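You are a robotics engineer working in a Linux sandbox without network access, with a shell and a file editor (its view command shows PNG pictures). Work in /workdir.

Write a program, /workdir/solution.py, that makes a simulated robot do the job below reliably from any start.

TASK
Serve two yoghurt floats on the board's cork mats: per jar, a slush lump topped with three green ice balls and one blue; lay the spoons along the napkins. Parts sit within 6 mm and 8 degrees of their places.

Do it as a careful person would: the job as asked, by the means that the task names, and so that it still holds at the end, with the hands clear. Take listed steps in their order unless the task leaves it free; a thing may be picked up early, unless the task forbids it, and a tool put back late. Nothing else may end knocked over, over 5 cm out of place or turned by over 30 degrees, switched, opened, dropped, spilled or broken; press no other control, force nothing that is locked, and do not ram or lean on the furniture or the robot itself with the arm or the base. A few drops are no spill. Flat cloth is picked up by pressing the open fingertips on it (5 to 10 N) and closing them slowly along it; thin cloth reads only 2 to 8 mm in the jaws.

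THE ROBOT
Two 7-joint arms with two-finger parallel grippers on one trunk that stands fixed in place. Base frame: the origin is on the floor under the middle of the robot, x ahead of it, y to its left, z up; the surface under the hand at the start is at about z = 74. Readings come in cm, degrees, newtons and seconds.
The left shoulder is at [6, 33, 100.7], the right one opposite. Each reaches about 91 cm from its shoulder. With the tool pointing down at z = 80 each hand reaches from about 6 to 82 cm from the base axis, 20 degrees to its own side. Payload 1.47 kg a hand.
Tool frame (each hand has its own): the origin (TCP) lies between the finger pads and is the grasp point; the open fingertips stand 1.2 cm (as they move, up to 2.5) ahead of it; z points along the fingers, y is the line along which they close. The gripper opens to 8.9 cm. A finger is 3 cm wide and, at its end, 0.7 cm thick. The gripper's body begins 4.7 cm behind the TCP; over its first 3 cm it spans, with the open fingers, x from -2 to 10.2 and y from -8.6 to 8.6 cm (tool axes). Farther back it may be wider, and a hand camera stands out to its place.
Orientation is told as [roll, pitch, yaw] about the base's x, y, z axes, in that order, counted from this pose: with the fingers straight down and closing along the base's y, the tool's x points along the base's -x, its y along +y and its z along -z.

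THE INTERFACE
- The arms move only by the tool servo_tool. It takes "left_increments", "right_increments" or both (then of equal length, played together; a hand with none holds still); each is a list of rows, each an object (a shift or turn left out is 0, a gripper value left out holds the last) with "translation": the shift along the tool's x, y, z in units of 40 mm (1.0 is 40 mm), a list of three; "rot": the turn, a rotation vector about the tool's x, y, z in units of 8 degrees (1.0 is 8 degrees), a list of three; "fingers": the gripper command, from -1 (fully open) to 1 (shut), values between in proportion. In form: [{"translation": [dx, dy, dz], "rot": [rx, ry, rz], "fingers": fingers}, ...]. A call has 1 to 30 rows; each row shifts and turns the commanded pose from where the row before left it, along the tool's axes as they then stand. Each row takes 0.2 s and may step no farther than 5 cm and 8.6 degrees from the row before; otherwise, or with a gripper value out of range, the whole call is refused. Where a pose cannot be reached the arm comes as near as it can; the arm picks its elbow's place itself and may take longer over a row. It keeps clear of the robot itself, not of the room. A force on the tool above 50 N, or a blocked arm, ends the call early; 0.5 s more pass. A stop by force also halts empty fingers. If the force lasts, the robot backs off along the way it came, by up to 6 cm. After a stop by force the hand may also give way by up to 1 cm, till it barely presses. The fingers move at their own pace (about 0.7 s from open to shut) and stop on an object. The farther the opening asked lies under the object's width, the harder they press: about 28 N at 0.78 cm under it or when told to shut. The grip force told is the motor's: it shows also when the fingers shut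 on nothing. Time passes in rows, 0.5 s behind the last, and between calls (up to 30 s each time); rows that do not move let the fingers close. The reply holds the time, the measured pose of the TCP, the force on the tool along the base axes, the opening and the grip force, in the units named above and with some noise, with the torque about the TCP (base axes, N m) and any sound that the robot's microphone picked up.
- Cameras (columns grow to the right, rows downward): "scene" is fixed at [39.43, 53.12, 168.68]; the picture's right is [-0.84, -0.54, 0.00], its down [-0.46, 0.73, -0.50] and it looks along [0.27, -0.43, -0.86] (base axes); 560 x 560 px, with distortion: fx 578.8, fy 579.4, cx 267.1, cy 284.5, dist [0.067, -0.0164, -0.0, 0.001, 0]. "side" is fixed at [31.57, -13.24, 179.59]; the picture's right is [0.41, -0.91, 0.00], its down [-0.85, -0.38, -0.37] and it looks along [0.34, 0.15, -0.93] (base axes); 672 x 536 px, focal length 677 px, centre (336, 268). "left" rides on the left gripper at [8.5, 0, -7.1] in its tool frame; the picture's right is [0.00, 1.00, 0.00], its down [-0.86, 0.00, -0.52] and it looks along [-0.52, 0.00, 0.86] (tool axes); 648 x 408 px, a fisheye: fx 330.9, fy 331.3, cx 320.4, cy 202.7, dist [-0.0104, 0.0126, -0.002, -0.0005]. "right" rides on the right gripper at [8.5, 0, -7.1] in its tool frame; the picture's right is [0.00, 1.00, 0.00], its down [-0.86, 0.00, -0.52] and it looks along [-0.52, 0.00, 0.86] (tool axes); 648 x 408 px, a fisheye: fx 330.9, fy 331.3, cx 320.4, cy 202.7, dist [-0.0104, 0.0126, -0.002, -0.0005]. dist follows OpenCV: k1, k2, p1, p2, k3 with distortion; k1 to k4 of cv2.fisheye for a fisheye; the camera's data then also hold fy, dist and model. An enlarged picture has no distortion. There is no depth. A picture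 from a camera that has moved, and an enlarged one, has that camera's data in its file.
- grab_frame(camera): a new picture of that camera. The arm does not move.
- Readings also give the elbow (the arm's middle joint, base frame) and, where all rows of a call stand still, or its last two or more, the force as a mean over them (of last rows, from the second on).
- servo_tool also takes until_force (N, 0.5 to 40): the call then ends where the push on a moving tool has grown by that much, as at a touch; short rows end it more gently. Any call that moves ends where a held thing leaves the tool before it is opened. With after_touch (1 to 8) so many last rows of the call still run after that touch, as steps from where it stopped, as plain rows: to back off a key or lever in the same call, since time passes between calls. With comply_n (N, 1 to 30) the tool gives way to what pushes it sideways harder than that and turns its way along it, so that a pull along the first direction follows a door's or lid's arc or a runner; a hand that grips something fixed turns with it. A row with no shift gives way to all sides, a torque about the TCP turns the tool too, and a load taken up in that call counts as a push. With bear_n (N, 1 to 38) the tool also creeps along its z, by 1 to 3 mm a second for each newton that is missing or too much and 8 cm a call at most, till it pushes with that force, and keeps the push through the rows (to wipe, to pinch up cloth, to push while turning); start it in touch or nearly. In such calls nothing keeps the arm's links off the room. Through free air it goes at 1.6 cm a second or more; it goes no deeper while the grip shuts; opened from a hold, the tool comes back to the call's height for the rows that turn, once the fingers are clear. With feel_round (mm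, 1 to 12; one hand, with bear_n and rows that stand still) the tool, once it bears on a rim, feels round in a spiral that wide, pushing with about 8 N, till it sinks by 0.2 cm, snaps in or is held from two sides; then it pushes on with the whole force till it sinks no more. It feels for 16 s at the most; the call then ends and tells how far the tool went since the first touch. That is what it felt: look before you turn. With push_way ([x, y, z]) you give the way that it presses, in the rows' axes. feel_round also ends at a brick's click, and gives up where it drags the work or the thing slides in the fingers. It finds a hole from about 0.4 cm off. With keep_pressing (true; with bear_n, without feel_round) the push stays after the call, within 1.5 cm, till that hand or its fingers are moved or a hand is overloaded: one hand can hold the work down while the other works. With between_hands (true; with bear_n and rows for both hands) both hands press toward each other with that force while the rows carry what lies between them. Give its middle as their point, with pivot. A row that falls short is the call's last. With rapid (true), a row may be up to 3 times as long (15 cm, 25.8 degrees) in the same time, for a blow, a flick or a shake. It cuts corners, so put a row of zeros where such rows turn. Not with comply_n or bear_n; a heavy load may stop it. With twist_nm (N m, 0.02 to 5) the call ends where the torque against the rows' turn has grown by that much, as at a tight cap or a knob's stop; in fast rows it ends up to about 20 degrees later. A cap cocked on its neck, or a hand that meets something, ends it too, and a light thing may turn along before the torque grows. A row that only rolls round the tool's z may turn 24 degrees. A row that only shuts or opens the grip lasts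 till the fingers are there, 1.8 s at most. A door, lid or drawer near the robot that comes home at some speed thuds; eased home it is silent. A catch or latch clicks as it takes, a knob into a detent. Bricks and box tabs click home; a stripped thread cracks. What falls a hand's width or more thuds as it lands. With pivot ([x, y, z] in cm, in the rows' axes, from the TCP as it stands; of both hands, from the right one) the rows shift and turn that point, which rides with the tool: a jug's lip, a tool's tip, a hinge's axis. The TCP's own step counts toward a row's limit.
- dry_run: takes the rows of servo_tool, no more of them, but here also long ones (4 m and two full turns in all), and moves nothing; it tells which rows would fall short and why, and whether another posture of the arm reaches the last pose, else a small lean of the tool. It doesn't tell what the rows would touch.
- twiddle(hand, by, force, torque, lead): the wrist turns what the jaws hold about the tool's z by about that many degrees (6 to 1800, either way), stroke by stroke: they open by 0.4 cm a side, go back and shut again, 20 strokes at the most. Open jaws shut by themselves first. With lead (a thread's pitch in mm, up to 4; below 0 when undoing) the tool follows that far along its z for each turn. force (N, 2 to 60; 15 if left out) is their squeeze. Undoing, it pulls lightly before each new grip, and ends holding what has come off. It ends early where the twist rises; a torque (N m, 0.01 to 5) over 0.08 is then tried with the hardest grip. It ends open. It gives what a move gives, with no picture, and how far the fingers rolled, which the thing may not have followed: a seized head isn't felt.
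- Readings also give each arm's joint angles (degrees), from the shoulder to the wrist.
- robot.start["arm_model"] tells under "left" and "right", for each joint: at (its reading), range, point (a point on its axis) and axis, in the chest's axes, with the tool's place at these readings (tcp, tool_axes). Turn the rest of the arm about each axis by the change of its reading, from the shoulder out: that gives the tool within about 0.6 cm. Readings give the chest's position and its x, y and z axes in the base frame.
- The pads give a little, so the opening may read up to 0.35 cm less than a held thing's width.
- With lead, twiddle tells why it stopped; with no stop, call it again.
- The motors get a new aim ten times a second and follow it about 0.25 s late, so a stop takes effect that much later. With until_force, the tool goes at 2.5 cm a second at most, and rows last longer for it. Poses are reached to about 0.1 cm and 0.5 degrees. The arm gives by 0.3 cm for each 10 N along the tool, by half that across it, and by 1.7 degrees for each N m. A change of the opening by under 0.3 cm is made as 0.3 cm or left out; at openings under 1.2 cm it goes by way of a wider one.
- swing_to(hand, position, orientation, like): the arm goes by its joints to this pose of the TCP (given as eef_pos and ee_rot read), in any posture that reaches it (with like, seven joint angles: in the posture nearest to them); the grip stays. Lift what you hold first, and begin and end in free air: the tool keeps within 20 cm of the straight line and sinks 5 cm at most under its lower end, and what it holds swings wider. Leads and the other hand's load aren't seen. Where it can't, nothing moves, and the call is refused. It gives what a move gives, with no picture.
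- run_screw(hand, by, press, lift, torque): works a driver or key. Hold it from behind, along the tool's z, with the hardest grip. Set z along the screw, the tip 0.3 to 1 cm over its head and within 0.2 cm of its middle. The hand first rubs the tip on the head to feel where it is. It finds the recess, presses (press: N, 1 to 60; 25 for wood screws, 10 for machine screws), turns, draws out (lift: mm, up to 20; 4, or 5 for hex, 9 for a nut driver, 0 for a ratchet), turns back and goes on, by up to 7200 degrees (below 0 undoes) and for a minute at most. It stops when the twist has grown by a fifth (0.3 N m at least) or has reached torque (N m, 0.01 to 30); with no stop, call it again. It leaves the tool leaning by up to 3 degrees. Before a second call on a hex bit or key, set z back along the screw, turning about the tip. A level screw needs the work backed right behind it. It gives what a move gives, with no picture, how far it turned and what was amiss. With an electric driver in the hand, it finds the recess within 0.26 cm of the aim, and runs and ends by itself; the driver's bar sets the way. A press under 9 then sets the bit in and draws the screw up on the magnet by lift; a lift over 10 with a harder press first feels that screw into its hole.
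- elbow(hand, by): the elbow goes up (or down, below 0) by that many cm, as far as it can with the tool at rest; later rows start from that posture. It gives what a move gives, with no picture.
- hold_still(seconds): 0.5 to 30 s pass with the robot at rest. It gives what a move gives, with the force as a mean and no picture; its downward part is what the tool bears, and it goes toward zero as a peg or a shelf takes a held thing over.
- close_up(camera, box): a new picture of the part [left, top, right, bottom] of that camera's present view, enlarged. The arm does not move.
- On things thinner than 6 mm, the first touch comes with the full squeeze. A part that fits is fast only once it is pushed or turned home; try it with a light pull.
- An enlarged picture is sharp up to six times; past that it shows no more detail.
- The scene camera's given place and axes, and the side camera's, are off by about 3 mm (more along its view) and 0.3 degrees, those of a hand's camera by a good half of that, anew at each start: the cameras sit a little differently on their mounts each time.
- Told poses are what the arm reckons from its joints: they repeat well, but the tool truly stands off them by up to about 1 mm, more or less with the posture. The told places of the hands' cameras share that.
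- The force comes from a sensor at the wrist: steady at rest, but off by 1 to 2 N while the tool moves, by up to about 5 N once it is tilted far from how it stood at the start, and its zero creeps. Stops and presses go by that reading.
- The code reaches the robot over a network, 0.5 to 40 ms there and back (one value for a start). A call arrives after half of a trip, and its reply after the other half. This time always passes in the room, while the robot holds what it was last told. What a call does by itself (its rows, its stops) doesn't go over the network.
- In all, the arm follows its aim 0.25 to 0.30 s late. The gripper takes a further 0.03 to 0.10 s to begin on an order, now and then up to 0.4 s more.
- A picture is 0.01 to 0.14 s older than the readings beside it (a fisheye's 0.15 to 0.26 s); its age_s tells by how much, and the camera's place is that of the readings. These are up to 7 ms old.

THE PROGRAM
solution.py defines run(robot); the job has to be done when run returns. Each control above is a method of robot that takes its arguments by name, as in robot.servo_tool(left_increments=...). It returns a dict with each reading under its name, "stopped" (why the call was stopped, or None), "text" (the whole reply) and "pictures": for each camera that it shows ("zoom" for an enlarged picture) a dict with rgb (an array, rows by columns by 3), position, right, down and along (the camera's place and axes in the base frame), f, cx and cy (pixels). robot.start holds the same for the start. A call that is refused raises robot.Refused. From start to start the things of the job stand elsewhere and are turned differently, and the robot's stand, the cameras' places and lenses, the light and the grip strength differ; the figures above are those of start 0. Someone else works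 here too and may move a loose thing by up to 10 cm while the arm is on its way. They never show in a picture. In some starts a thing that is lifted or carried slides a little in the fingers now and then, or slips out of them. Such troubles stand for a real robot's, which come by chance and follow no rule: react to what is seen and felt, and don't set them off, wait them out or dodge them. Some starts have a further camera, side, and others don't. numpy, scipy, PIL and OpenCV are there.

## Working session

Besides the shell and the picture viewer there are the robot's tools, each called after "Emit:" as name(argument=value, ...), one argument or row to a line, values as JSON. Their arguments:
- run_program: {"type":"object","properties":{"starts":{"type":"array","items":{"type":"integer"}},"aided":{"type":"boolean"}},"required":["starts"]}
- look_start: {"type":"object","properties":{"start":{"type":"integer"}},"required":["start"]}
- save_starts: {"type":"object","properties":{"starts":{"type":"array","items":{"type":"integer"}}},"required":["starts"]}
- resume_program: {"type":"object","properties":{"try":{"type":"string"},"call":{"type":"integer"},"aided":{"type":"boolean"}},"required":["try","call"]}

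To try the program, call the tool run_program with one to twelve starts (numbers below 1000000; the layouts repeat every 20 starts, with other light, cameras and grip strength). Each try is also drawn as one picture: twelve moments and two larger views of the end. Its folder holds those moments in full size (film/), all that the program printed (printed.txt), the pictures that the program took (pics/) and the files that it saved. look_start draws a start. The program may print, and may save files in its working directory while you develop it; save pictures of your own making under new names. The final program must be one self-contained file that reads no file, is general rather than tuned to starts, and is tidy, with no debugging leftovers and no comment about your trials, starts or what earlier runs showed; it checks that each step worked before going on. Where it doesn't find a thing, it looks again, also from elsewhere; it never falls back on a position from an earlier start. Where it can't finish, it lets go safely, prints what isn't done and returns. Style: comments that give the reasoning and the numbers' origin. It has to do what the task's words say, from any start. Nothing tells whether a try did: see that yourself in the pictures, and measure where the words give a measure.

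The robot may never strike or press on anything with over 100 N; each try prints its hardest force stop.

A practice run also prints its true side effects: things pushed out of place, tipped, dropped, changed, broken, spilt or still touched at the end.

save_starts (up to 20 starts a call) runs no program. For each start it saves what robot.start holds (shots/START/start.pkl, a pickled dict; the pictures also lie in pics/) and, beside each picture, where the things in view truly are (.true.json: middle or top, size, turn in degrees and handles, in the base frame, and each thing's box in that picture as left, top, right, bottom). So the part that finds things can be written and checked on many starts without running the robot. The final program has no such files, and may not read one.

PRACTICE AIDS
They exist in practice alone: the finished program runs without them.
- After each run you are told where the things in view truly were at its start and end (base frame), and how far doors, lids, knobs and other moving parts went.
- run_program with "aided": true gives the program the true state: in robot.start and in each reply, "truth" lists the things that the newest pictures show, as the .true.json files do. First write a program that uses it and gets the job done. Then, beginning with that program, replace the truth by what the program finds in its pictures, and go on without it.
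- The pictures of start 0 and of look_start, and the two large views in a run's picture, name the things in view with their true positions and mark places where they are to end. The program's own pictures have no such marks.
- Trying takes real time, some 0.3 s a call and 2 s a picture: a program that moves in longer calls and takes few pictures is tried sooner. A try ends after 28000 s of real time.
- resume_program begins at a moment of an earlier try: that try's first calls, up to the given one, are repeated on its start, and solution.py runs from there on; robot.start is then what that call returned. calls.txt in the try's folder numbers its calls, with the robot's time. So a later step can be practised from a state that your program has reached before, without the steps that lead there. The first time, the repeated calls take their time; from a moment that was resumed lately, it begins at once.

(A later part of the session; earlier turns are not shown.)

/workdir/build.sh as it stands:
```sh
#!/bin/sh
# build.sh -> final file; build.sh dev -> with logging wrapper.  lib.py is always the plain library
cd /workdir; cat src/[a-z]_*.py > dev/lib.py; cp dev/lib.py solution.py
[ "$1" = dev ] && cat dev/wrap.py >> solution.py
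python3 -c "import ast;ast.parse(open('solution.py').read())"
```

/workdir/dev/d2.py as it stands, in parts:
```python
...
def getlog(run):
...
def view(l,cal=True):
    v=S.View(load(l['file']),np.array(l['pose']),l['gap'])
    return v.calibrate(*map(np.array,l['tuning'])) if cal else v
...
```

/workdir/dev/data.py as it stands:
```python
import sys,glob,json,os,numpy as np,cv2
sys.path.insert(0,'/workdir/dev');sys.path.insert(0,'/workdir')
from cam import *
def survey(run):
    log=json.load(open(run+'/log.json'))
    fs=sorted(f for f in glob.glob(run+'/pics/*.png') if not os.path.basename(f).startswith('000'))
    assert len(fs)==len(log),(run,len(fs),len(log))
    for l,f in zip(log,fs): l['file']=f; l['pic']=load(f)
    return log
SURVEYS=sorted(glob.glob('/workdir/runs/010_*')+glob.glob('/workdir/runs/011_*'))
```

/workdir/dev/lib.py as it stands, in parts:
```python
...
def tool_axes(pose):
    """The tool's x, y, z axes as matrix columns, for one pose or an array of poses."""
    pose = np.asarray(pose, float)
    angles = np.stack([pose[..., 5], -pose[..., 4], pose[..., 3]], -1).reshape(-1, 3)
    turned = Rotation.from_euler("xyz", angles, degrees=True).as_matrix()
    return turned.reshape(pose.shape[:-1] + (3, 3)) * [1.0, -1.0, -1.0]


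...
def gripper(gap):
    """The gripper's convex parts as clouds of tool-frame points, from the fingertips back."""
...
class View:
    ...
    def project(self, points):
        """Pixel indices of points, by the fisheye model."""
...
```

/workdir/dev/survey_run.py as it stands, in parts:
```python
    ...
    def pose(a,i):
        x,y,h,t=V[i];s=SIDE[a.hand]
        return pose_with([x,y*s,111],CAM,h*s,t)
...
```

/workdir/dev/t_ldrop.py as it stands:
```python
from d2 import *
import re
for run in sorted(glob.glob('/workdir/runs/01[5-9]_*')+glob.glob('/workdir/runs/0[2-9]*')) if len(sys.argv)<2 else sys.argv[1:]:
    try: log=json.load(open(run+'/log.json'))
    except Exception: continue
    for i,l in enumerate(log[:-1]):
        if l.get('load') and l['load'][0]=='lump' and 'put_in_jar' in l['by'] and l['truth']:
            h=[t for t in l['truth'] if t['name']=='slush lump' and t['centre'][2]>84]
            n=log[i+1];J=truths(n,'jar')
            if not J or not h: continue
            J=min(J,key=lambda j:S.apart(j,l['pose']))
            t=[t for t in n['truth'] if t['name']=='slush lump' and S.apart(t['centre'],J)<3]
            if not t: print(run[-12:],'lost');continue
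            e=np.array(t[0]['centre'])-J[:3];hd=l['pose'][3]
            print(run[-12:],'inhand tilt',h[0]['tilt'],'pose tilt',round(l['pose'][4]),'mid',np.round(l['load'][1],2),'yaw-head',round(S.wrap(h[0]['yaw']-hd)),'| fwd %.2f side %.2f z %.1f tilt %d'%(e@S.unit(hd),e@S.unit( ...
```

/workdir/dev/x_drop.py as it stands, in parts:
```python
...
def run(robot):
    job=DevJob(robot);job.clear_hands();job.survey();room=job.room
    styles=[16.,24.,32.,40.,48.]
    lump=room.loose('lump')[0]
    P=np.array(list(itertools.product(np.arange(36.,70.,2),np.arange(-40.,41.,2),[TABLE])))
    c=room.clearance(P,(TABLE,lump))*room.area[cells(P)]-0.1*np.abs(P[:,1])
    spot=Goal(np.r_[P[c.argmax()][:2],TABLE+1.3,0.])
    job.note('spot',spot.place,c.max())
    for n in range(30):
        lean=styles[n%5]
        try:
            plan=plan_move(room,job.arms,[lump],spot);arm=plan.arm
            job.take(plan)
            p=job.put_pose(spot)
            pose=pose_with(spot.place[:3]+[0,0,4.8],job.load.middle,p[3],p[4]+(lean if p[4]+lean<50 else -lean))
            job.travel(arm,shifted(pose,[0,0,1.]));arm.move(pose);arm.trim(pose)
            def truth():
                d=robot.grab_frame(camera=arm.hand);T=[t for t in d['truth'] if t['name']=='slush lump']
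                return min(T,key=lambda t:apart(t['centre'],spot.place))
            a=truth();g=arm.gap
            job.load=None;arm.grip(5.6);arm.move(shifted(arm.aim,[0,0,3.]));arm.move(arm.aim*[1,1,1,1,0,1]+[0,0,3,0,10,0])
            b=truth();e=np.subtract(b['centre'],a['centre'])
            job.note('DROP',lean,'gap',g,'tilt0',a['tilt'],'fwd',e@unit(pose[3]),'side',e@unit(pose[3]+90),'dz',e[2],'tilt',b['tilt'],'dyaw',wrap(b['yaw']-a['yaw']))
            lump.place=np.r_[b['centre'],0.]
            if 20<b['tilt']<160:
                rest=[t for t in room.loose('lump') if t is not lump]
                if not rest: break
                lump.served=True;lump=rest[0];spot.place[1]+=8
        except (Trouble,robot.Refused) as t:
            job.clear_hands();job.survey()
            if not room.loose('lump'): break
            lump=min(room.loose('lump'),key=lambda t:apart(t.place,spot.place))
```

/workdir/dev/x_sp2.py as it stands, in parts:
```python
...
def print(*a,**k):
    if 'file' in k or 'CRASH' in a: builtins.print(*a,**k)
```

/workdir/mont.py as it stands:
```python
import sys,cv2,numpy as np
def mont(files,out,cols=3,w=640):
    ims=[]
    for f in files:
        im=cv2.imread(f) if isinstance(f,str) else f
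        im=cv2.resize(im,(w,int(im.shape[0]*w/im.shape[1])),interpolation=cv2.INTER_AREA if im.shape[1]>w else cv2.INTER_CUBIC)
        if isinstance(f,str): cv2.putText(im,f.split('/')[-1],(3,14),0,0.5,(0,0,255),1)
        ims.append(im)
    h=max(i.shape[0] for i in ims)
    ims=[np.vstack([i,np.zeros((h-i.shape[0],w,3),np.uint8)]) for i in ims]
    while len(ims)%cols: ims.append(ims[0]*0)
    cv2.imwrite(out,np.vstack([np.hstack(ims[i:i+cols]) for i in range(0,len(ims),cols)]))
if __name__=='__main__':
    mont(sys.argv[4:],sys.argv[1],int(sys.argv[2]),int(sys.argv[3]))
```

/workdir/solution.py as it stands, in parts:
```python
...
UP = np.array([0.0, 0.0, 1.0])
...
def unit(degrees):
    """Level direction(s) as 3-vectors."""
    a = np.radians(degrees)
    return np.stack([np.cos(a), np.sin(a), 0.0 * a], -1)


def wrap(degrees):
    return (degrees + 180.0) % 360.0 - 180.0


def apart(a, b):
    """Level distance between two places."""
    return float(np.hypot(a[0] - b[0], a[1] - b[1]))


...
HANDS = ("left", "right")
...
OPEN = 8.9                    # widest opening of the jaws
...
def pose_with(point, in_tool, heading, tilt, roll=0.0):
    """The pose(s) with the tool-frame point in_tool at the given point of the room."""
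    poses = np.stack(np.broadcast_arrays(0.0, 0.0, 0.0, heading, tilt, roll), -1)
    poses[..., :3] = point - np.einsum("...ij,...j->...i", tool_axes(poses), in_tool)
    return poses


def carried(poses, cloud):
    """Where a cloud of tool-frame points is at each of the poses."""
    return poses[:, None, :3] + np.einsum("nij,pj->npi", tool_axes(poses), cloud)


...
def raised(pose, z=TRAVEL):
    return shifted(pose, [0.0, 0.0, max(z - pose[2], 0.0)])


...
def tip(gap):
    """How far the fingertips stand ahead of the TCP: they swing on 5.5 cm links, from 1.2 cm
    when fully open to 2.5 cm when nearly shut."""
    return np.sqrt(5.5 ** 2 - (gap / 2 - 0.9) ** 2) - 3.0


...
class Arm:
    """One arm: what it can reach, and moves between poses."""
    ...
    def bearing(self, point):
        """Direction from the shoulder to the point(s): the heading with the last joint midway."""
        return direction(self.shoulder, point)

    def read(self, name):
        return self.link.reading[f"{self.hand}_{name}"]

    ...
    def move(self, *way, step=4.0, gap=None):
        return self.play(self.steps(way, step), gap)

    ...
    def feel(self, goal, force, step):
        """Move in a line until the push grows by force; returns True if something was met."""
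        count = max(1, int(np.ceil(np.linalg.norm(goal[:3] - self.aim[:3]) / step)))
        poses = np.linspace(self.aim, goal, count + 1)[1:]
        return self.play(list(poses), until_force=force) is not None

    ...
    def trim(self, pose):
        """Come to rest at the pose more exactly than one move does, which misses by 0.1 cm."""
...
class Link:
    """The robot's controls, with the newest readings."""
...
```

View /tmp/a.png

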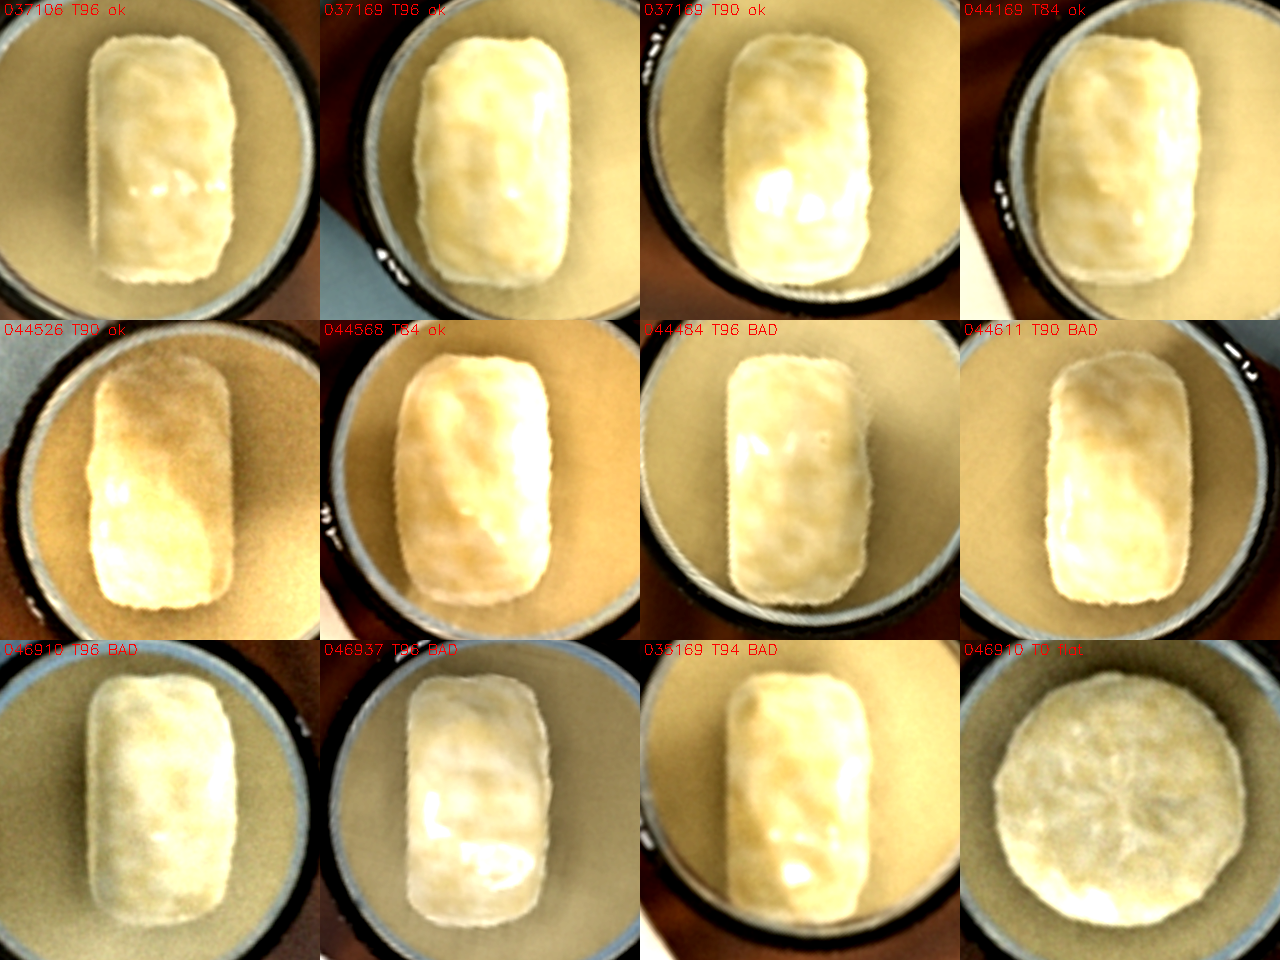

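```bash
cd /workdir; sed -e 's/styles=\[16.,24.,32.,40.,48.\]/styles=[4.85,4.2,3.5,4.2,2.8]/' -e 's/pose=pose_with(spot.place\[:3\]+\[0,0,4.8\],job.load.middle,p\[3\],p\[4\]+(lean if p\[4\]+lean<50 else -lean))/pose=shifted(p,lean*UP)/' -e 's/arm.grip(5.6)/arm.grip(6.6)/' -e 's/range(30)/range(35)/' -e 's/plan=plan_move(room,job.arms,\[lump\],spot);arm=plan.arm/plan=plan_move(room,job.arms,[lump],spot);arm=plan.arm;job.make_ready(arm)/' -e 's/except (Trouble,robot.Refused)/except (Trouble,robot.Refused,AttributeError,ValueError)/' -e 's/20<b\[.tilt.\]<160/20<b["tilt"]/' dev/x_drop.py > dev/x_drop3.py; grep -n "styles\|pose=\|20<" dev/x_drop3.py; ./build.sh dev; cat dev/x_drop3.py >> solution.py
```

```text
5:    styles=[4.85,4.2,3.5,4.2,2.8]
12:        lean=styles[n%5]
17:            pose=shifted(p,lean*UP)
27:            if 20<b["tilt"]:
```

Emit:
run_program(
  starts=[127,169,211,253,910,937],
  aided=true,
)

```text
start 127: the program ran to its end; ended at 744 s after 581 calls; force stops 0; side effects: none; picture: runs/047_start127/film.png
truly, at the start (base frame, cm): serving board middle [58.0, 10.0, 74.9], turned -90.0 degrees; glass jar middle [75.1, 45.6, 78.6], turned 17.0 degrees; slush lump middle [52.0, 44.0, 75.7], turned -80.0 degrees; float spoon middle [73.7, -20.1, 76.1], turned -98.0 degrees; green ice ball middle [47.2, -3.9, 75.2], turned -84.0 degrees; green ice ball middle [47.2, 19.7, 75.2], turned 46.0 degrees; green ice ball middle [42.7, -33.6, 75.2], turned -124.0 degrees; blue ice ball middle [44.6, -11.0, 75.2], turned -85.0 degrees; glass jar middle [72.2, 11.3, 78.6], turned -56.0 degrees; slush lump middle [53.4, 36.1, 75.7], turned -80.0 degrees; float spoon middle [73.0, -25.2, 76.1], turned -98.0 degrees; green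 ice ball middle [76.0, 2.3, 75.2], turned -157.0 degrees; green ice ball middle [44.6, -28.4, 75.2], turned 172.0 degrees; green ice ball middle [63.9, -34.3, 75.2], turned -8.0 degrees; blue ice ball middle [70.5, -1.0, 75.2], turned 173.0 degrees; slush dish middle [52.7, 40.0, 74.4], turned -80.0 degrees
truly, at the end (base frame, cm): serving board middle [58.0, 10.0, 74.9], turned -90.0 degrees; glass jar middle [75.1, 45.6, 78.6], turned 17.0 degrees; slush lump middle [34.0, 16.0, 75.3], turned -98.0 degrees; float spoon middle [73.7, -20.1, 76.1], turned -98.0 degrees; green ice ball middle [47.2, -3.9, 75.2], turned -84.0 degrees; green ice ball middle [47.2, 19.7, 75.2], turned 46.0 degrees; green ice ball middle [42.7, -33.6, 75.2], turned -124.0 degrees; blue ice ball middle [44.6, -11.0, 75.2], turned -85.0 degrees; glass jar middle [72.2, 11.3, 78.6], turned -56.0 degrees; slush lump middle [46.5, 14.1, 75.3], turned 127.0 degrees; float spoon middle [73.0, -25.2, 76.1], turned -98.0 degrees; green ice ball middle [76.0, 2.3, 75.2], turned -157.0 degrees; green ice ball middle [44.6, -28.4, 75.2], turned 172.0 degrees; green ice ball middle [63.9, -34.3, 75.2], turned -8.0 degrees; blue ice ball middle [70.5, -1.0, 75.2], turned 173.0 degrees; slush dish middle [52.7, 40.0, 74.4], turned -80.0 degrees

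start 169: the program ran to its end; ended at 190 s after 148 calls; force stops 0; side effects: none; picture: runs/047_start169/film.png
truly, at the start (base frame, cm): serving board middle [61.5, -1.6, 74.9], turned -97.0 degrees; glass jar middle [82.7, 17.2, 78.6], turned 86.0 degrees; slush lump middle [56.2, 30.4, 75.7], turned -125.0 degrees; float spoon middle [71.4, -26.4, 76.1], turned -87.0 degrees; green ice ball middle [39.4, -9.7, 75.2], turned -155.0 degrees; green ice ball middle [50.0, -44.8, 75.2], turned -50.0 degrees; green ice ball middle [31.0, -21.4, 75.2], turned 159.0 degrees; blue ice ball middle [49.7, 7.0, 75.2], turned -97.0 degrees; glass jar middle [84.1, 31.7, 78.6], turned 138.0 degrees; slush lump middle [51.7, 23.9, 75.7], turned -125.0 degrees; float spoon middle [71.6, -31.6, 76.1], turned -87.0 degrees; green ice ball middle [44.7, -18.5, 75.2], turned -91.0 degrees; green ice ball middle [76.0, -19.0, 75.2], turned 168.0 degrees; green ice ball middle [59.7, -43.2, 75.2], turned -35.0 degrees; blue ice ball middle [45.7, -34.8, 75.2], turned -89.0 degrees; ice ball mould middle [55.5, -29.0, 74.4], turned -90.0 degrees
truly, at the end (base frame, cm): serving board middle [61.5, -1.6, 74.9], turned -97.0 degrees; glass jar middle [82.7, 17.2, 78.6], turned 86.0 degrees; slush lump middle [39.0, 46.2, 76.4], turned -145.0 degrees; float spoon middle [71.4, -26.4, 76.1], turned -87.0 degrees; green ice ball middle [39.4, -9.7, 75.2], turned -155.0 degrees; green ice ball middle [50.0, -44.8, 75.2], turned -50.0 degrees; green ice ball middle [31.0, -21.4, 75.2], turned 159.0 degrees; blue ice ball middle [49.7, 7.0, 75.2], turned -97.0 degrees; glass jar middle [84.1, 31.7, 78.6], turned 138.0 degrees; slush lump middle [43.2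, 40.7, 75.3], turned -63.0 degrees; float spoon middle [71.6, -31.6, 76.1], turned -87.0 degrees; green ice ball middle [44.7, -18.5, 75.2], turned -91.0 degrees; green ice ball middle [76.0, -19.0, 75.2], turned 168.0 degrees; green ice ball middle [59.7, -43.2, 75.2], turned -35.0 degrees; blue ice ball middle [45.7, -34.8, 75.2], turned -89.0 degrees; slush dish middle [53.9, 27.1, 74.4], turned -125.0 degrees

start 211: the program ran to its end; ended at 1202 s after 943 calls; force stops 0; side effects: none; picture: runs/047_start211/film.png
truly, at the start (base frame, cm): serving board middle [69.4, 17.4, 74.9], turned -84.0 degrees; glass jar middle [52.7, 23.5, 78.6], turned -166.0 degrees; slush lump middle [53.4, 51.0, 75.7], turned -59.0 degrees; float spoon middle [80.8, -5.4, 76.1], turned -75.0 degrees; green ice ball middle [69.1, -3.5, 75.2], turned 161.0 degrees; green ice ball middle [47.1, -22.6, 75.2], turned 86.0 degrees; green ice ball middle [41.4, -27.9, 75.2], turned -56.0 degrees; blue ice ball middle [36.3, -7.7, 75.2], turned 85.0 degrees; glass jar middle [78.3, 53.1, 78.6], turned 116.0 degrees; slush lump middle [57.5, 44.1, 75.7], turned -59.0 degrees; float spoon middle [82.1, -10.4, 76.1], turned -75.0 degrees; green ice ball middle [73.1, -25.4, 75.2], turned 169.0 degrees; green ice ball middle [47.8, 14.2, 75.2], turned 138.0 degrees; green ice ball middle [41.2, 7.5, 75.2], turned 51.0 degrees; blue ice ball middle [49.0, 8.7, 75.2], turned -100.0 degrees; slush dish middle [55.4, 47.6, 74.4], turned -59.0 degrees
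truly, at the end (base frame, cm): serving board middle [69.4, 17.4, 74.9], turned -84.0 degrees; glass jar middle [52.7, 23.5, 78.6], turned -166.0 degrees; slush lump middle [38.1, 38.5, 75.3], turned -170.0 degrees; float spoon middle [80.8, -5.4, 76.1], turned -75.0 degrees; green ice ball middle [69.1, -3.5, 75.2], turned 161.0 degrees; green ice ball middle [47.1, -22.6, 75.2], turned 86.0 degrees; green ice ball middle [41.4, -27.9, 75.2], turned -56.0 degrees; blue ice ball middle [36.3, -7.7, 75.2], turned 85.0 degrees; glass jar middle [78.3, 53.1, 78.6], turned 116.0 degrees; slush lump middle [57.5, 44.1, 75.7], turned -59.0 degrees; float spoon middle [82.1, -10.4, 76.1], turned -75.0 degrees; green ice ball middle [73.1, -25.4, 75.2], turned 169.0 degrees; green ice ball middle [47.8, 14.2, 75.2], turned 138.0 degrees; green ice ball middle [41.2, 7.5, 75.2], turned 51.0 degrees; blue ice ball middle [49.0, 8.7, 75.2], turned -100.0 degrees; slush dish middle [55.4, 47.6, 74.4], turned -59.0 degrees

start 253: the program ran to its end; ended at 971 s after 831 calls; force stops 0; side effects: none; picture: runs/047_start253/film.png
truly, at the start (base frame, cm): serving board middle [62.4, 3.9, 74.9], turned -84.0 degrees; glass jar middle [76.4, 41.9, 78.6], turned 97.0 degrees; slush lump middle [44.4, 35.1, 75.7], turned -76.0 degrees; float spoon middle [71.1, -21.4, 76.1], turned -90.0 degrees; green ice ball middle [77.7, 10.8, 75.2], turned -175.0 degrees; green ice ball middle [46.6, 9.1, 75.2], turned 91.0 degrees; green ice ball middle [66.1, -32.6, 75.2], turned -20.0 degrees; blue ice ball middle [76.4, -8.0, 75.2], turned -89.0 degrees; glass jar middle [69.7, 27.4, 78.6], turned 7.0 degrees; slush lump middle [46.4, 27.3, 75.7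], turned -76.0 degrees; float spoon middle [71.1, -26.6, 76.1], turned -90.0 degrees; green ice ball middle [44.4, -3.2, 75.2], turned 63.0 degrees; green ice ball middle [75.0, -16.0, 75.2], turned 109.0 degrees; green ice ball middle [77.5, 0.8, 75.2], turned 55.0 degrees; blue ice ball middle [84.5, -25.3, 75.2], turned -120.0 degrees; slush dish middle [45.4, 31.2, 74.4], turned -76.0 degrees
truly, at the end (base frame, cm): serving board middle [62.4, 3.9, 74.9], turned -84.0 degrees; glass jar middle [76.4, 41.9, 78.6], turned 97.0 degrees; slush lump middle [38.1, -20.8, 75.3], turned -84.0 degrees; float spoon middle [71.1, -21.4, 76.1], turned -90.0 degrees; green ice ball middle [77.7, 10.8, 75.2], turned -175.0 degrees; green ice ball middle [46.6, 9.1, 75.2], turned 91.0 degrees; green ice ball middle [66.1, -32.6, 75.2], turned -20.0 degrees; blue ice ball middle [76.4, -8.0, 75.2], turned -89.0 degrees; glass jar middle [69.7, 27.4, 78.6], turned 7.0 degrees; slush lump middle [46.4, 27.3, 75.7], turned -76.0 degrees; float spoon middle [71.1, -26.6, 76.1], turned -90.0 degrees; green ice ball middle [44.4, -3.2, 75.2], turned 63.0 degrees; green ice ball middle [75.0, -16.0, 75.2], turned 109.0 degrees; green ice ball middle [77.5, 0.8, 75.2], turned 55.0 degrees; blue ice ball middle [84.5, -25.3, 75.2], turned -120.0 degrees; ice ball mould middle [55.5, -24.0, 74.4], turned -90.0 degrees

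start 910: the program ran to its end; ended at 1000 s after 768 calls; force stops 0; side effects: none; picture: runs/047_start910/film.png
truly, at the start (base frame, cm): serving board middle [45.7, 7.6, 74.9], turned 162.0 degrees; glass jar middle [64.9, 31.0, 78.6], turned -108.0 degrees; slush lump middle [48.6, 40.3, 75.7], turned -89.0 degrees; float spoon middle [71.0, -20.9, 76.1], turned -108.0 degrees; green ice ball middle [77.7, -9.9, 75.2], turned -34.0 degrees; green ice ball middle [58.8, -7.6, 75.2], turned -159.0 degrees; green ice ball middle [50.6, -39.2, 75.2], turned 55.0 degrees; blue ice ball middle [69.2, -2.5, 75.2], turned 178.0 degrees; glass jar middle [72.3, 15.6, 78.6], turned 160.0 degrees; slush lump middle [48.7, 32.3, 75.7], turned -89.0 degrees; float spoon middle [69.4, -25.8, 76.1], turned -108.0 degrees; green ice ball middle [49.1, -7.8, 75.2], turned 8.0 degrees; green ice ball middle [72.5, -7.8, 75.2], turned -36.0 degrees; green ice ball middle [78.0, -32.6, 75.2], turned 129.0 degrees; blue ice ball middle [70.5, -14.0, 75.2], turned 167.0 degrees; ice ball mould middle [55.5, -24.0, 74.4], turned -90.0 degrees
truly, at the end (base frame, cm): serving board middle [45.7, 7.6, 74.9], turned 162.0 degrees; glass jar middle [64.9, 31.0, 78.6], turned -108.0 degrees; slush lump middle [33.1, -8.3, 75.3], turned -81.0 degrees; float spoon middle [71.0, -20.9, 76.1], turned -108.0 degrees; green ice ball middle [77.7, -9.9, 75.2], turned -34.0 degrees; green ice ball middle [58.8, -7.6, 75.2], turned -159.0 degrees; green ice ball middle [50.6, -39.2, 75.2], turned 55.0 degrees; blue ice ball middle [69.2, -2.5, 75.2], turned 178.0 degrees; glass jar middle [72.3, 15.6, 78.6], turned 160.0 degrees; slush lump middle [48.1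, -6.4, 75.3], turned -20.0 degrees; float spoon middle [69.4, -25.8, 76.1], turned -108.0 degrees; green ice ball middle [54.9, -12.0, 75.2], turned -175.0 degrees; green ice ball middle [72.5, -7.8, 75.2], turned -36.0 degrees; green ice ball middle [78.0, -32.6, 75.2], turned 129.0 degrees; blue ice ball middle [70.5, -14.0, 75.2], turned 167.0 degrees; ice ball mould middle [55.5, -24.0, 74.4], turned -90.0 degrees

start 937: the program ran to its end; ended at 538 s after 456 calls; force stops 0; side effects: none; picture: runs/047_start937/film.png
truly, at the start (base frame, cm): serving board middle [64.3, -7.0, 74.9], turned 5.0 degrees; glass jar middle [83.3, 30.5, 78.6], turned 162.0 degrees; slush lump middle [47.5, 26.6, 75.7], turned -51.0 degrees; float spoon middle [71.2, -31.0, 76.1], turned -110.0 degrees; green ice ball middle [77.0, -43.7, 75.2], turned -101.0 degrees; green ice ball middle [62.1, -45.6, 75.2], turned -14.0 degrees; green ice ball middle [53.1, -35.2, 75.7], turned -86.0 degrees; blue ice ball middle [78.9, -22.1, 75.2], turned -140.0 degrees; glass jar middle [76.1, 11.4, 78.6], turned 36.0 degrees; slush lump middle [52.6, 20.4, 75.7], turned -51.0 degrees; float spoon middle [69.4, -35.9, 76.1], turned -110.0 degrees; green ice ball middle [39.4, -35.3, 75.2], turned 41.0 degrees; green ice ball middle [66.8, -20.8, 75.2], turned -18.0 degrees; green ice ball middle [35.8, -45.2, 75.2], turned 19.0 degrees; blue ice ball middle [33.8, -27.9, 75.2], turned 107.0 degrees; ice ball mould middle [55.6, -33.1, 74.4], turned -90.0 degrees
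truly, at the end (base frame, cm): serving board middle [64.3, -7.0, 74.9], turned 5.0 degrees; glass jar middle [83.3, 30.5, 78.6], turned 162.0 degrees; slush lump middle [65.6, 46.6, 75.3], turned 61.0 degrees; float spoon middle [71.2, -31.0, 76.1], turned -110.0 degrees; green ice ball middle [77.0, -43.7, 75.2], turned -101.0 degrees; green ice ball middle [62.1, -45.6, 75.2], turned -14.0 degrees; green ice ball middle [53.1, -35.2, 75.7], turned -86.0 degrees; blue ice ball middle [78.9, -22.1, 75.2], turned -140.0 degrees; glass jar middle [76.1, 11.4, 78.6], turned 36.0 degrees; slush lump middle [69.8, 50.0, 76.4], turned -62.0 degrees; float spoon middle [69.4, -35.9, 76.1], turned -110.0 degrees; green ice ball middle [39.4, -35.3, 75.2], turned 41.0 degrees; green ice ball middle [66.8, -20.8, 75.2], turned -18.0 degrees; green ice ball middle [35.8, -45.2, 75.2], turned 19.0 degrees; blue ice ball middle [33.8, -27.9, 75.2], turned 107.0 degrees; slush dish middle [50.0, 23.5, 74.4], turned -51.0 degrees
```

```bash
cd /workdir; grep -h DROP runs/047_*/notes.txt | sed 's/.*DROP //' | awk '{k=$1; n[k]++; s[k]=s[k] sprintf(" %.1f%s",sqrt($7*$7+$9*$9),($13>5?"T"$13:""))} END{for(k in n) print k, n[k], s[k]}' | sort
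```

```text
2.8 28  2.2 1.7 0.4 0.4 3.4T96 0.3 4.1 2.3 0.5 0.0 1.3 2.1 1.9 1.7 0.3 3.7 4.0 3.3 3.5 2.8 0.2 1.5 0.2 1.6 3.0 1.7 3.1 2.8
3.5 29  1.2 0.5 3.4 2.7 8.4T180 7.2T180 0.3 1.5 1.5 1.5 1.1 4.1 2.6 1.1 0.1 2.1 4.2 0.6 0.3 3.2 1.2 2.8 1.4 3.3 6.3 0.8 0.6 2.0 2.7T96
4.2 57  0.3 2.0 0.9 1.0 4.7 1.1 3.3 0.6 0.0 2.0T180 0.6 1.1 0.1 0.4 1.3 0.5 2.4 3.2 2.3 1.3 2.4 3.4 1.2 2.9 1.5 3.1 6.6 3.7 1.4 2.4 1.1 0.9 1.0 3.8 0.5 0.8 1.2 1.6 1.9 1.5 2.6 2.5 0.0 0.9 0.4 2.5 0.2 3.6 0.7 2.9T180 0.7 0.0 0.4 5.8 3.8 3.0 7.1T180
4.85 31  1.6 3.0 0.6 4.6 5.1 0.7 6.7 0.0 4.5 3.0 1.0 4.2 4.6 7.5 2.2 1.1 1.3 1.7 2.3 1.6 0.1 2.1 3.4 0.2 2.5 3.6 8.2T180 2.4 5.8 3.6 3.1
```

```bash
cd /workdir/dev; python3 t_ldrop.py $(ls -d ../runs/0{16,22,37,44,46}_*) > /tmp/ld.txt; cat > l4.py <<'E'
import re,numpy as np,glob
A=[]
for l in open('/tmp/ld.txt'):
    m=re.search(r'yaw-head (\S+) \| fwd (\S+) side (\S+) z \S+ tilt (\d+) dyaw (\S+)',l)
    if m: A.append([float(x) for x in m.groups()])
A=np.array(A);r=np.hypot(A[:,1],A[:,2]);k=r>.3;a=np.degrees(np.arctan2(A[:,2],A[:,1]))
print('hand',np.histogram(a[k]%360,12,(0,360))[0]);print('lump',np.histogram((a-A[:,0])[k]%360,12,(0,360))[0])
for h in ('2.8','3.5','4.2','4.85'):
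    B=[]
    for f in glob.glob('../runs/047*/notes.txt'):
        for l in open(f):
            w=l.split('DROP ')[-1].split()
            if 'DROP' in l and w[0]==h: B.append((float(w[6]),float(w[8]),float(w[4]),float(w[2]),float(w[14])))
    B=np.array(B);r=np.hypot(*B.T[:2]);print(h,np.histogram(np.degrees(np.arctan2(B[:,1],B[:,0]))[r>.8]%360,12,(0,360))[0],'tilt0',np.bincount(B[:,2].astype(int)),'dyaw',np.median(abs(B[:,4])))
E
python3 l4.py; grep -h DROP ../runs/047_start211/notes.txt | cut -c1-120 | head -20
```

```text
hand [ 7  8  5 10  5  8  5  3  4  9  4 10]
lump [ 6  6  7 12  6  3  7  7  8  3  7  6]
2.8 [3 2 3 0 0 1 0 1 4 4 1 1] tilt0 [18  9  0  0  1] dyaw 4.0
3.5 [3 2 3 3 2 0 2 0 2 2 2 1] tilt0 [22  7] dyaw 5.0
4.2 [5 3 3 4 1 7 3 3 2 4 2 5] tilt0 [38 19] dyaw 2.0
4.85 [0 1 4 2 0 1 5 2 2 2 4 3] tilt0 [24  7] dyaw 7.0
[10 t78] DROP 4.85 gap 4.72 tilt0 0 fwd 6.74 side -0.36 dz -4.8 tilt 0 dyaw 15.0
[12 t104] DROP 4.2 gap 4.76 tilt0 0 fwd 0.03 side 0.1 dz -4.2 tilt 0 dyaw 1.0
[14 t127] DROP 3.5 gap 4.76 tilt0 0 fwd -0.29 side 0.08 dz -3.5 tilt 0 dyaw 2.0
[16 t156] DROP 4.2 gap 4.76 tilt0 0 fwd 0.12 side -0.34 dz -4.2 tilt 0 dyaw 0.0
[18 t178] DROP 2.8 gap 4.76 tilt0 0 fwd -0.14 side 0.24 dz -2.7 tilt 0 dyaw 6.0
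[20 t200] DROP 4.85 gap 4.45 tilt0 0 fwd 0.0 side 0.0 dz 0.0 tilt 0 dyaw 0.0
[22 t226] DROP 4.2 gap 4.72 tilt0 0 fwd -0.28 side 1.32 dz -4.2 tilt 0 dyaw -3.0
[24 t250] DROP 3.5 gap 4.72 tilt0 0 fwd 1.13 side 0.96 dz -3.5 tilt 0 dyaw 0.0
[26 t279] DROP 4.2 gap 4.76 tilt0 1 fwd -0.08 side -0.53 dz -4.2 tilt 0 dyaw -3.0
[28 t306] DROP 2.8 gap 4.76 tilt0 0 fwd 1.64 side 3.81 dz -2.8 tilt 0 dyaw 13.0
[30 t334] DROP 4.85 gap 4.72 tilt0 0 fwd -4.49 side -0.14 dz -4.9 tilt 0 dyaw 9.0
[42 t429] DROP 3.5 gap 4.72 tilt0 0 fwd -1.05 side 1.11 dz -3.5 tilt 0 dyaw -5.0
[44 t460] DROP 4.2 gap 4.72 tilt0 0 fwd 0.35 side -2.4 dz -4.2 tilt 0 dyaw 6.0
[46 t485] DROP 2.8 gap 4.72 tilt0 0 fwd 2.28 side 0.01 dz -2.8 tilt 0 dyaw -6.0
[48 t510] DROP 4.85 gap 4.76 tilt0 0 fwd 0.78 side -2.9 dz -4.8 tilt 0 dyaw 6.0
[50 t538] DROP 4.2 gap 4.72 tilt0 0 fwd -3.18 side 0.13 dz -4.2 tilt 0 dyaw 18.0
[62 t644] DROP 4.2 gap 4.72 tilt0 1 fwd -2.2 side 0.69 dz -4.2 tilt 0 dyaw 0.0
[64 t682] DROP 2.8 gap 4.72 tilt0 1 fwd 0.08 side 0.53 dz -2.7 tilt 0 dyaw -10.0
[66 t719] DROP 4.85 gap 4.76 tilt0 0 fwd 0.59 side 0.82 dz -4.8 tilt 0 dyaw -6.0
[68 t742] DROP 4.2 gap 4.76 tilt0 0 fwd -0.28 side 1.32 dz -4.1 tilt 0 dyaw -1.0
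```

```bash
cd /workdir/dev; cat > l5.py <<'E'
from d2 import *
log=getlog('046_start910')
ims=[]
for k in (22,33):
    l=log[k-1];v=view(l);im=np.asarray(v.picture['rgb'])[...,::-1].copy()
    im=np.clip((im/255.)**0.55*255,0,255).astype(np.uint8)
    x0=(60 if k==22 else 200);s=4
    c=cv2.resize(im[190:408,x0:x0+160],None,fx=s,fy=s,interpolation=cv2.INTER_CUBIC)
    for n,part in enumerate(S.gripper(l['gap'])[:8]):
        for q in v.project(v.pose[:3]+part@S.tool_axes(v.pose).T):
            cv2.circle(c,(int((q[0]+.5-x0)*s),int((q[1]+.5-190)*s)),2,[(0,0,255),(0,255,0),(255,0,0),(0,255,255)][n%4],-1)
    ims.append(c)
cv2.imwrite('/tmp/a.png',np.hstack(ims))
E
python3 l5.py
```

```text
(no output)
```

View /tmp/a.png

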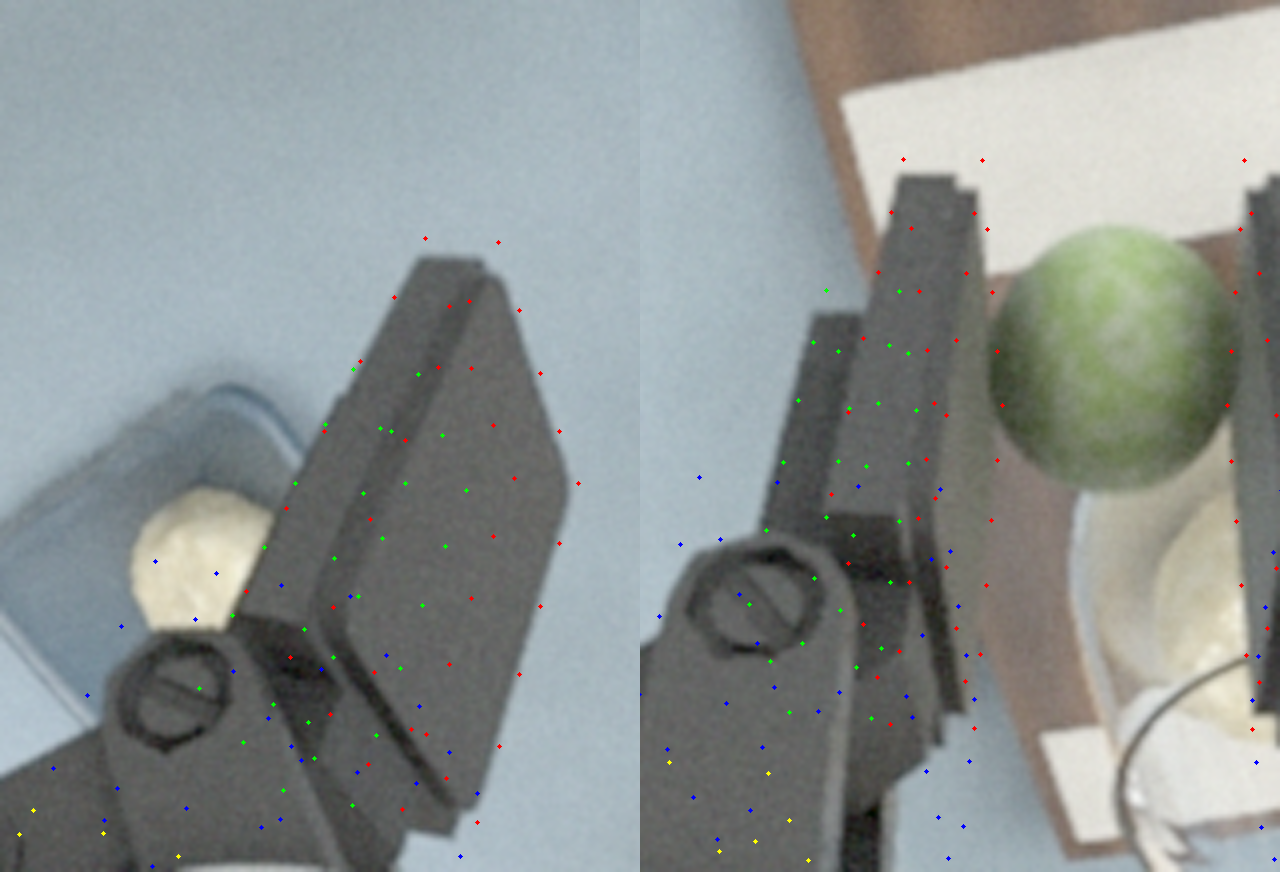

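```bash
cd /workdir; for rk in 046_start937:27 046_start910:22 044_start484:27 044_start611:36 044_start169:27 044_start526:33 037_start169:22 046_start889:26 037_start421:22; do r=${rk%:*}; k=${rk#*:}; echo $r $(grep grab_frame runs/$r/calls.txt | sed -n ${k}p | cut -c1-80); done; head -3 runs/046_start937/calls.txt | cut -c1-200
cat > dev/x_pry.py <<'E'

def run(robot):
    link = Link(robot); arms = [Arm(link, h) for h in HANDS]
    arm = min(arms, key=lambda a: abs(a.aim[1]))
    def truth(cams):
        for cam in cams:
            tr = robot.grab_frame(camera=cam)["truth"]
            P = [(J, L) for J in tr for L in tr if J['name']=='glass jar' and L['name']=='slush lump' and apart(J['centre'], L['centre']) < 2.5 and (J0 is None or apart(J['centre'], J0) < 3)]
            if P:
                J, L = max(P, key=lambda p: p[1]['tilt'])
                return np.array(J['centre']), np.array(L['centre']), L['tilt'], J['tilt']
        return None
    J0 = None
    J0, L, t, _ = truth([arm.hand])
    d = unit(UNDER)
    b = arm.bearing(J0)
    side = min((1, -1), key=lambda s: abs(wrap(UNDER + 90 * s - b)))     # tool y = side * d
    h = b + wrap(UNDER + 90 * side - b)
    edge = np.array([0.0, -side * OPEN / 2, tip(OPEN)])
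    s = (L - J0) * [1, 1, 0] - ((L - J0) @ d) * d
    def at(x, z, roll):
        p = pose_with(J0 + x * d + z * UP + (s if x > -1 else 0 * s), edge, h, 0.0, roll * side)
        return p
    print('c %.2f s %.2f t%d' % ((L - J0) @ d, np.linalg.norm(s), t), 'y.d', (tool_axes(at(0, 0, 0))[:, 1] @ d * side).round(1), 'z.d', (tool_axes(at(0, 0, 10))[:, 2] @ d).round(2))
    def peek():
        F = np.array(arm.read("contact_force")) - F0; p = carried(arm.aim[None], edge[None])[0, 0] - J0
        T = truth(['scene', arm.hand])
        return 'x%.1f z%.1f H%.1f N%.1f ' % (p @ d, p[2], F @ d, F[2]) + ('?' if T is None else 'c%.1f h%.1f T%d j%.1f/%d' % ((T[1] - T[0]) @ d, T[1][2] - J0[2], T[2], (T[0] - J0) @ d, T[3]))
    x, z, roll = PATH[0]
    arm.move(raised(at(x, 6, roll), 92), at(x, 5.5, roll), gap=OPEN); arm.trim(at(x, 5.5, roll)); F0 = np.array(arm.read("contact_force"))
    out = []
    for x, z, roll in PATH:
        arm.feel(at(x, z, roll), 4.0, 0.1); out.append(peek())
    print(*out, sep=' | ')
E
./build.sh; cat dev/x_pry.py >> solution.py; cat >> solution.py <<'E'
UNDER=132.
PATH=[(-1.55,3.0,0),(-.7,3.0,0),(0,3.0,0),(.3,3.0,0),(.6,3.0,0),(.8,3.3,0),(1.0,3.6,0),(1.2,3.9,0),(1.4,4.3,0),(1.4,5,0)]
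E
```

```text
046_start937 180 263.9 s grab_frame
046_start910 138 191.4 s grab_frame
044_start484 186 274.4 s grab_frame
044_start611 197 267.9 s grab_frame
044_start169 189 277.6 s grab_frame
044_start526 199 285.4 s grab_frame
037_start169 132 204.2 s grab_frame
046_start889 162 223.2 s grab_frame
037_start421 122 187.2 s grab_frame
1 0.8 s servo_tool
2 2.0 s servo_tool
3 2.8 s servo_tool
```

Emit:
resume_program(
  try="046_start937",
  call=180,
  aided=true,
)

```text
start 937: the program ran to its end; ended at 292 s after 27 calls; force stops 0; side effects: none; picture: runs/048_start937/film.png
truly, at the start (base frame, cm): serving board middle [64.3, -7.0, 74.9], turned 5.0 degrees; glass jar middle [83.3, 30.5, 78.6], turned 162.0 degrees; slush lump middle [47.5, 26.6, 75.7], turned -51.0 degrees; float spoon middle [71.2, -31.0, 76.1], turned -110.0 degrees; green ice ball middle [77.0, -43.7, 75.2], turned -101.0 degrees; green ice ball middle [62.1, -45.6, 75.2], turned -14.0 degrees; green ice ball middle [53.1, -35.2, 75.7], turned -86.0 degrees; blue ice ball middle [78.9, -22.1, 75.2], turned -140.0 degrees; glass jar middle [76.1, 11.4, 78.6], turned 36.0 degrees; slush lump middle [52.6, 20.4, 75.7], turned -51.0 degrees; float spoon middle [69.4, -35.9, 76.1], turned -110.0 degrees; green ice ball middle [39.4, -35.3, 75.2], turned 41.0 degrees; green ice ball middle [66.8, -20.8, 75.2], turned -18.0 degrees; green ice ball middle [35.8, -45.2, 75.2], turned 19.0 degrees; blue ice ball middle [33.8, -27.9, 75.2], turned 107.0 degrees; ice ball mould middle [55.6, -33.1, 74.4], turned -90.0 degrees
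truly, at the end (base frame, cm): serving board middle [64.3, -7.0, 74.9], turned 5.0 degrees; glass jar middle [69.3, -6.7, 79.8], turned 136.0 degrees; slush lump middle [68.6, -5.9, 81.0], turned -126.0 degrees; float spoon middle [71.2, -31.0, 76.1], turned -110.0 degrees; green ice ball middle [77.0, -43.7, 75.2], turned -101.0 degrees; green ice ball middle [62.1, -45.6, 75.2], turned -14.0 degrees; green ice ball middle [53.1, -35.2, 75.7], turned -86.0 degrees; blue ice ball middle [78.9, -22.1, 75.2], turned -140.0 degrees; glass jar middle [53.5, -8.0, 79.8], turned 6.0 degrees; slush lump middle [53.5, -8.0, 79.9], turned -157.0 degrees; float spoon middle [69.4, -35.9, 76.1], turned -110.0 degrees; green ice ball middle [39.4, -35.3, 75.2], turned 41.0 degrees; green ice ball middle [66.8, -20.8, 75.2], turned -18.0 degrees; green ice ball middle [35.8, -45.2, 75.2], turned 19.0 degrees; blue ice ball middle [33.8, -27.9, 75.2], turned 107.0 degrees; leaflet middle [95.8, -9.4, 87.3], turned -91.0 degrees
c 0.79 s 0.17 t96 y.d 1.0 z.d -0.17
x-1.5 z3.0 H1.1 N0.5 c0.7 h1.2 T96 j-0.1/0 | x-0.7 z3.0 H0.2 N-0.2 c0.9 h1.2 T94 j-0.1/0 | x0.0 z3.0 H-0.2 N0.0 c1.2 h1.3 T84 j-0.1/0 | x0.3 z3.0 H-0.5 N0.0 c1.3 h1.3 T78 j-0.1/0 | x0.6 z3.0 H-0.8 N0.8 c1.3 h1.4 T73 j-0.0/1 | x0.8 z3.3 H0.2 N-0.5 c1.1 h1.2 T55 j-0.1/0 | x1.0 z3.6 H0.1 N-0.4 c1.1 h1.2 T55 j-0.1/0 | x1.2 z3.9 H0.1 N-0.7 c1.1 h1.2 T55 j-0.1/0 | x1.4 z4.3 H-0.1 N-0.3 c1.1 h1.2 T55 j-0.1/0 | x1.4 z5.0 H-0.1 N-0.2 c1.1 h1.2 T55 j-0.1/0
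```

```bash
cd /workdir; ./build.sh; cat dev/x_pry.py >> solution.py; cat >> solution.py <<'E'
UNDER=132.
PATH=[(-1.35,3.0,0),(.3,3.0,0),(.6,3.2,0),(.8,3.4,0),(.6,3.0,0),(.9,3.0,0),(1.2,3.0,0),(1.5,2.9,0),(1.6,2.6,0),(1.6,2.2,0),(1.6,1.8,0),(1.6,5,0)]
E
```

```text
(no output)
```

Emit:
resume_program(
  try="046_start937",
  call=180,
  aided=true,
)

```text
start 937: the program ran to its end; ended at 299 s after 28 calls; force stops 0; side effects: none; picture: runs/049_start937/film.png
truly, at the start (base frame, cm): serving board middle [64.3, -7.0, 74.9], turned 5.0 degrees; glass jar middle [83.3, 30.5, 78.6], turned 162.0 degrees; slush lump middle [47.5, 26.6, 75.7], turned -51.0 degrees; float spoon middle [71.2, -31.0, 76.1], turned -110.0 degrees; green ice ball middle [77.0, -43.7, 75.2], turned -101.0 degrees; green ice ball middle [62.1, -45.6, 75.2], turned -14.0 degrees; green ice ball middle [53.1, -35.2, 75.7], turned -86.0 degrees; blue ice ball middle [78.9, -22.1, 75.2], turned -140.0 degrees; glass jar middle [76.1, 11.4, 78.6], turned 36.0 degrees; slush lump middle [52.6, 20.4, 75.7], turned -51.0 degrees; float spoon middle [69.4, -35.9, 76.1], turned -110.0 degrees; green ice ball middle [39.4, -35.3, 75.2], turned 41.0 degrees; green ice ball middle [66.8, -20.8, 75.2], turned -18.0 degrees; green ice ball middle [35.8, -45.2, 75.2], turned 19.0 degrees; blue ice ball middle [33.8, -27.9, 75.2], turned 107.0 degrees; ice ball mould middle [55.6, -33.1, 74.4], turned -90.0 degrees
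truly, at the end (base frame, cm): serving board middle [64.3, -7.0, 74.9], turned 5.0 degrees; glass jar middle [69.4, -6.5, 79.8], turned 132.0 degrees; slush lump middle [69.7, -6.7, 79.9], turned -115.0 degrees; float spoon middle [71.2, -31.0, 76.1], turned -110.0 degrees; green ice ball middle [77.0, -43.7, 75.2], turned -101.0 degrees; green ice ball middle [62.1, -45.6, 75.2], turned -14.0 degrees; green ice ball middle [53.1, -35.2, 75.7], turned -86.0 degrees; blue ice ball middle [78.9, -22.1, 75.2], turned -140.0 degrees; glass jar middle [53.5, -8.0, 79.8], turned 6.0 degrees; slush lump middle [53.5, -8.0, 79.9], turned -157.0 degrees; float spoon middle [69.4, -35.9, 76.1], turned -110.0 degrees; green ice ball middle [39.4, -35.3, 75.2], turned 41.0 degrees; green ice ball middle [66.8, -20.8, 75.2], turned -18.0 degrees; green ice ball middle [35.8, -45.2, 75.2], turned 19.0 degrees; blue ice ball middle [33.8, -27.9, 75.2], turned 107.0 degrees; leaflet middle [95.8, -9.4, 87.3], turned -91.0 degrees
c 0.79 s 0.17 t96 y.d 1.0 z.d -0.17
x-1.4 z3.0 H0.1 N0.1 c0.8 h1.2 T96 j0.0/0 | x0.3 z3.0 H-0.2 N0.1 c1.3 h1.4 T77 j0.0/0 | x0.6 z3.2 H-0.5 N0.7 c1.2 h1.3 T67 j0.0/0 | x0.8 z3.4 H0.3 N-0.2 c-0.3 h0.1 T0 j0.0/0 | x0.6 z3.0 H0.5 N-0.2 c-0.3 h0.1 T0 j0.0/0 | x0.9 z3.0 H0.2 N-0.2 c-0.3 h0.1 T0 j0.0/0 | x1.2 z3.0 H0.2 N-0.2 c-0.3 h0.1 T0 j0.0/0 | x1.5 z2.9 H0.1 N-0.3 c-0.3 h0.1 T0 j0.0/0 | x1.6 z2.6 H-0.0 N0.1 c-0.3 h0.1 T0 j0.0/0 | x1.6 z2.2 H0.1 N0.0 c-0.3 h0.1 T0 j0.0/0 | x1.6 z1.8 H0.3 N0.0 c-0.3 h0.1 T0 j0.0/0 | x1.6 z5.0 H0.6 N-0.1 c-0.3 h0.1 T0 j0.0/0
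```

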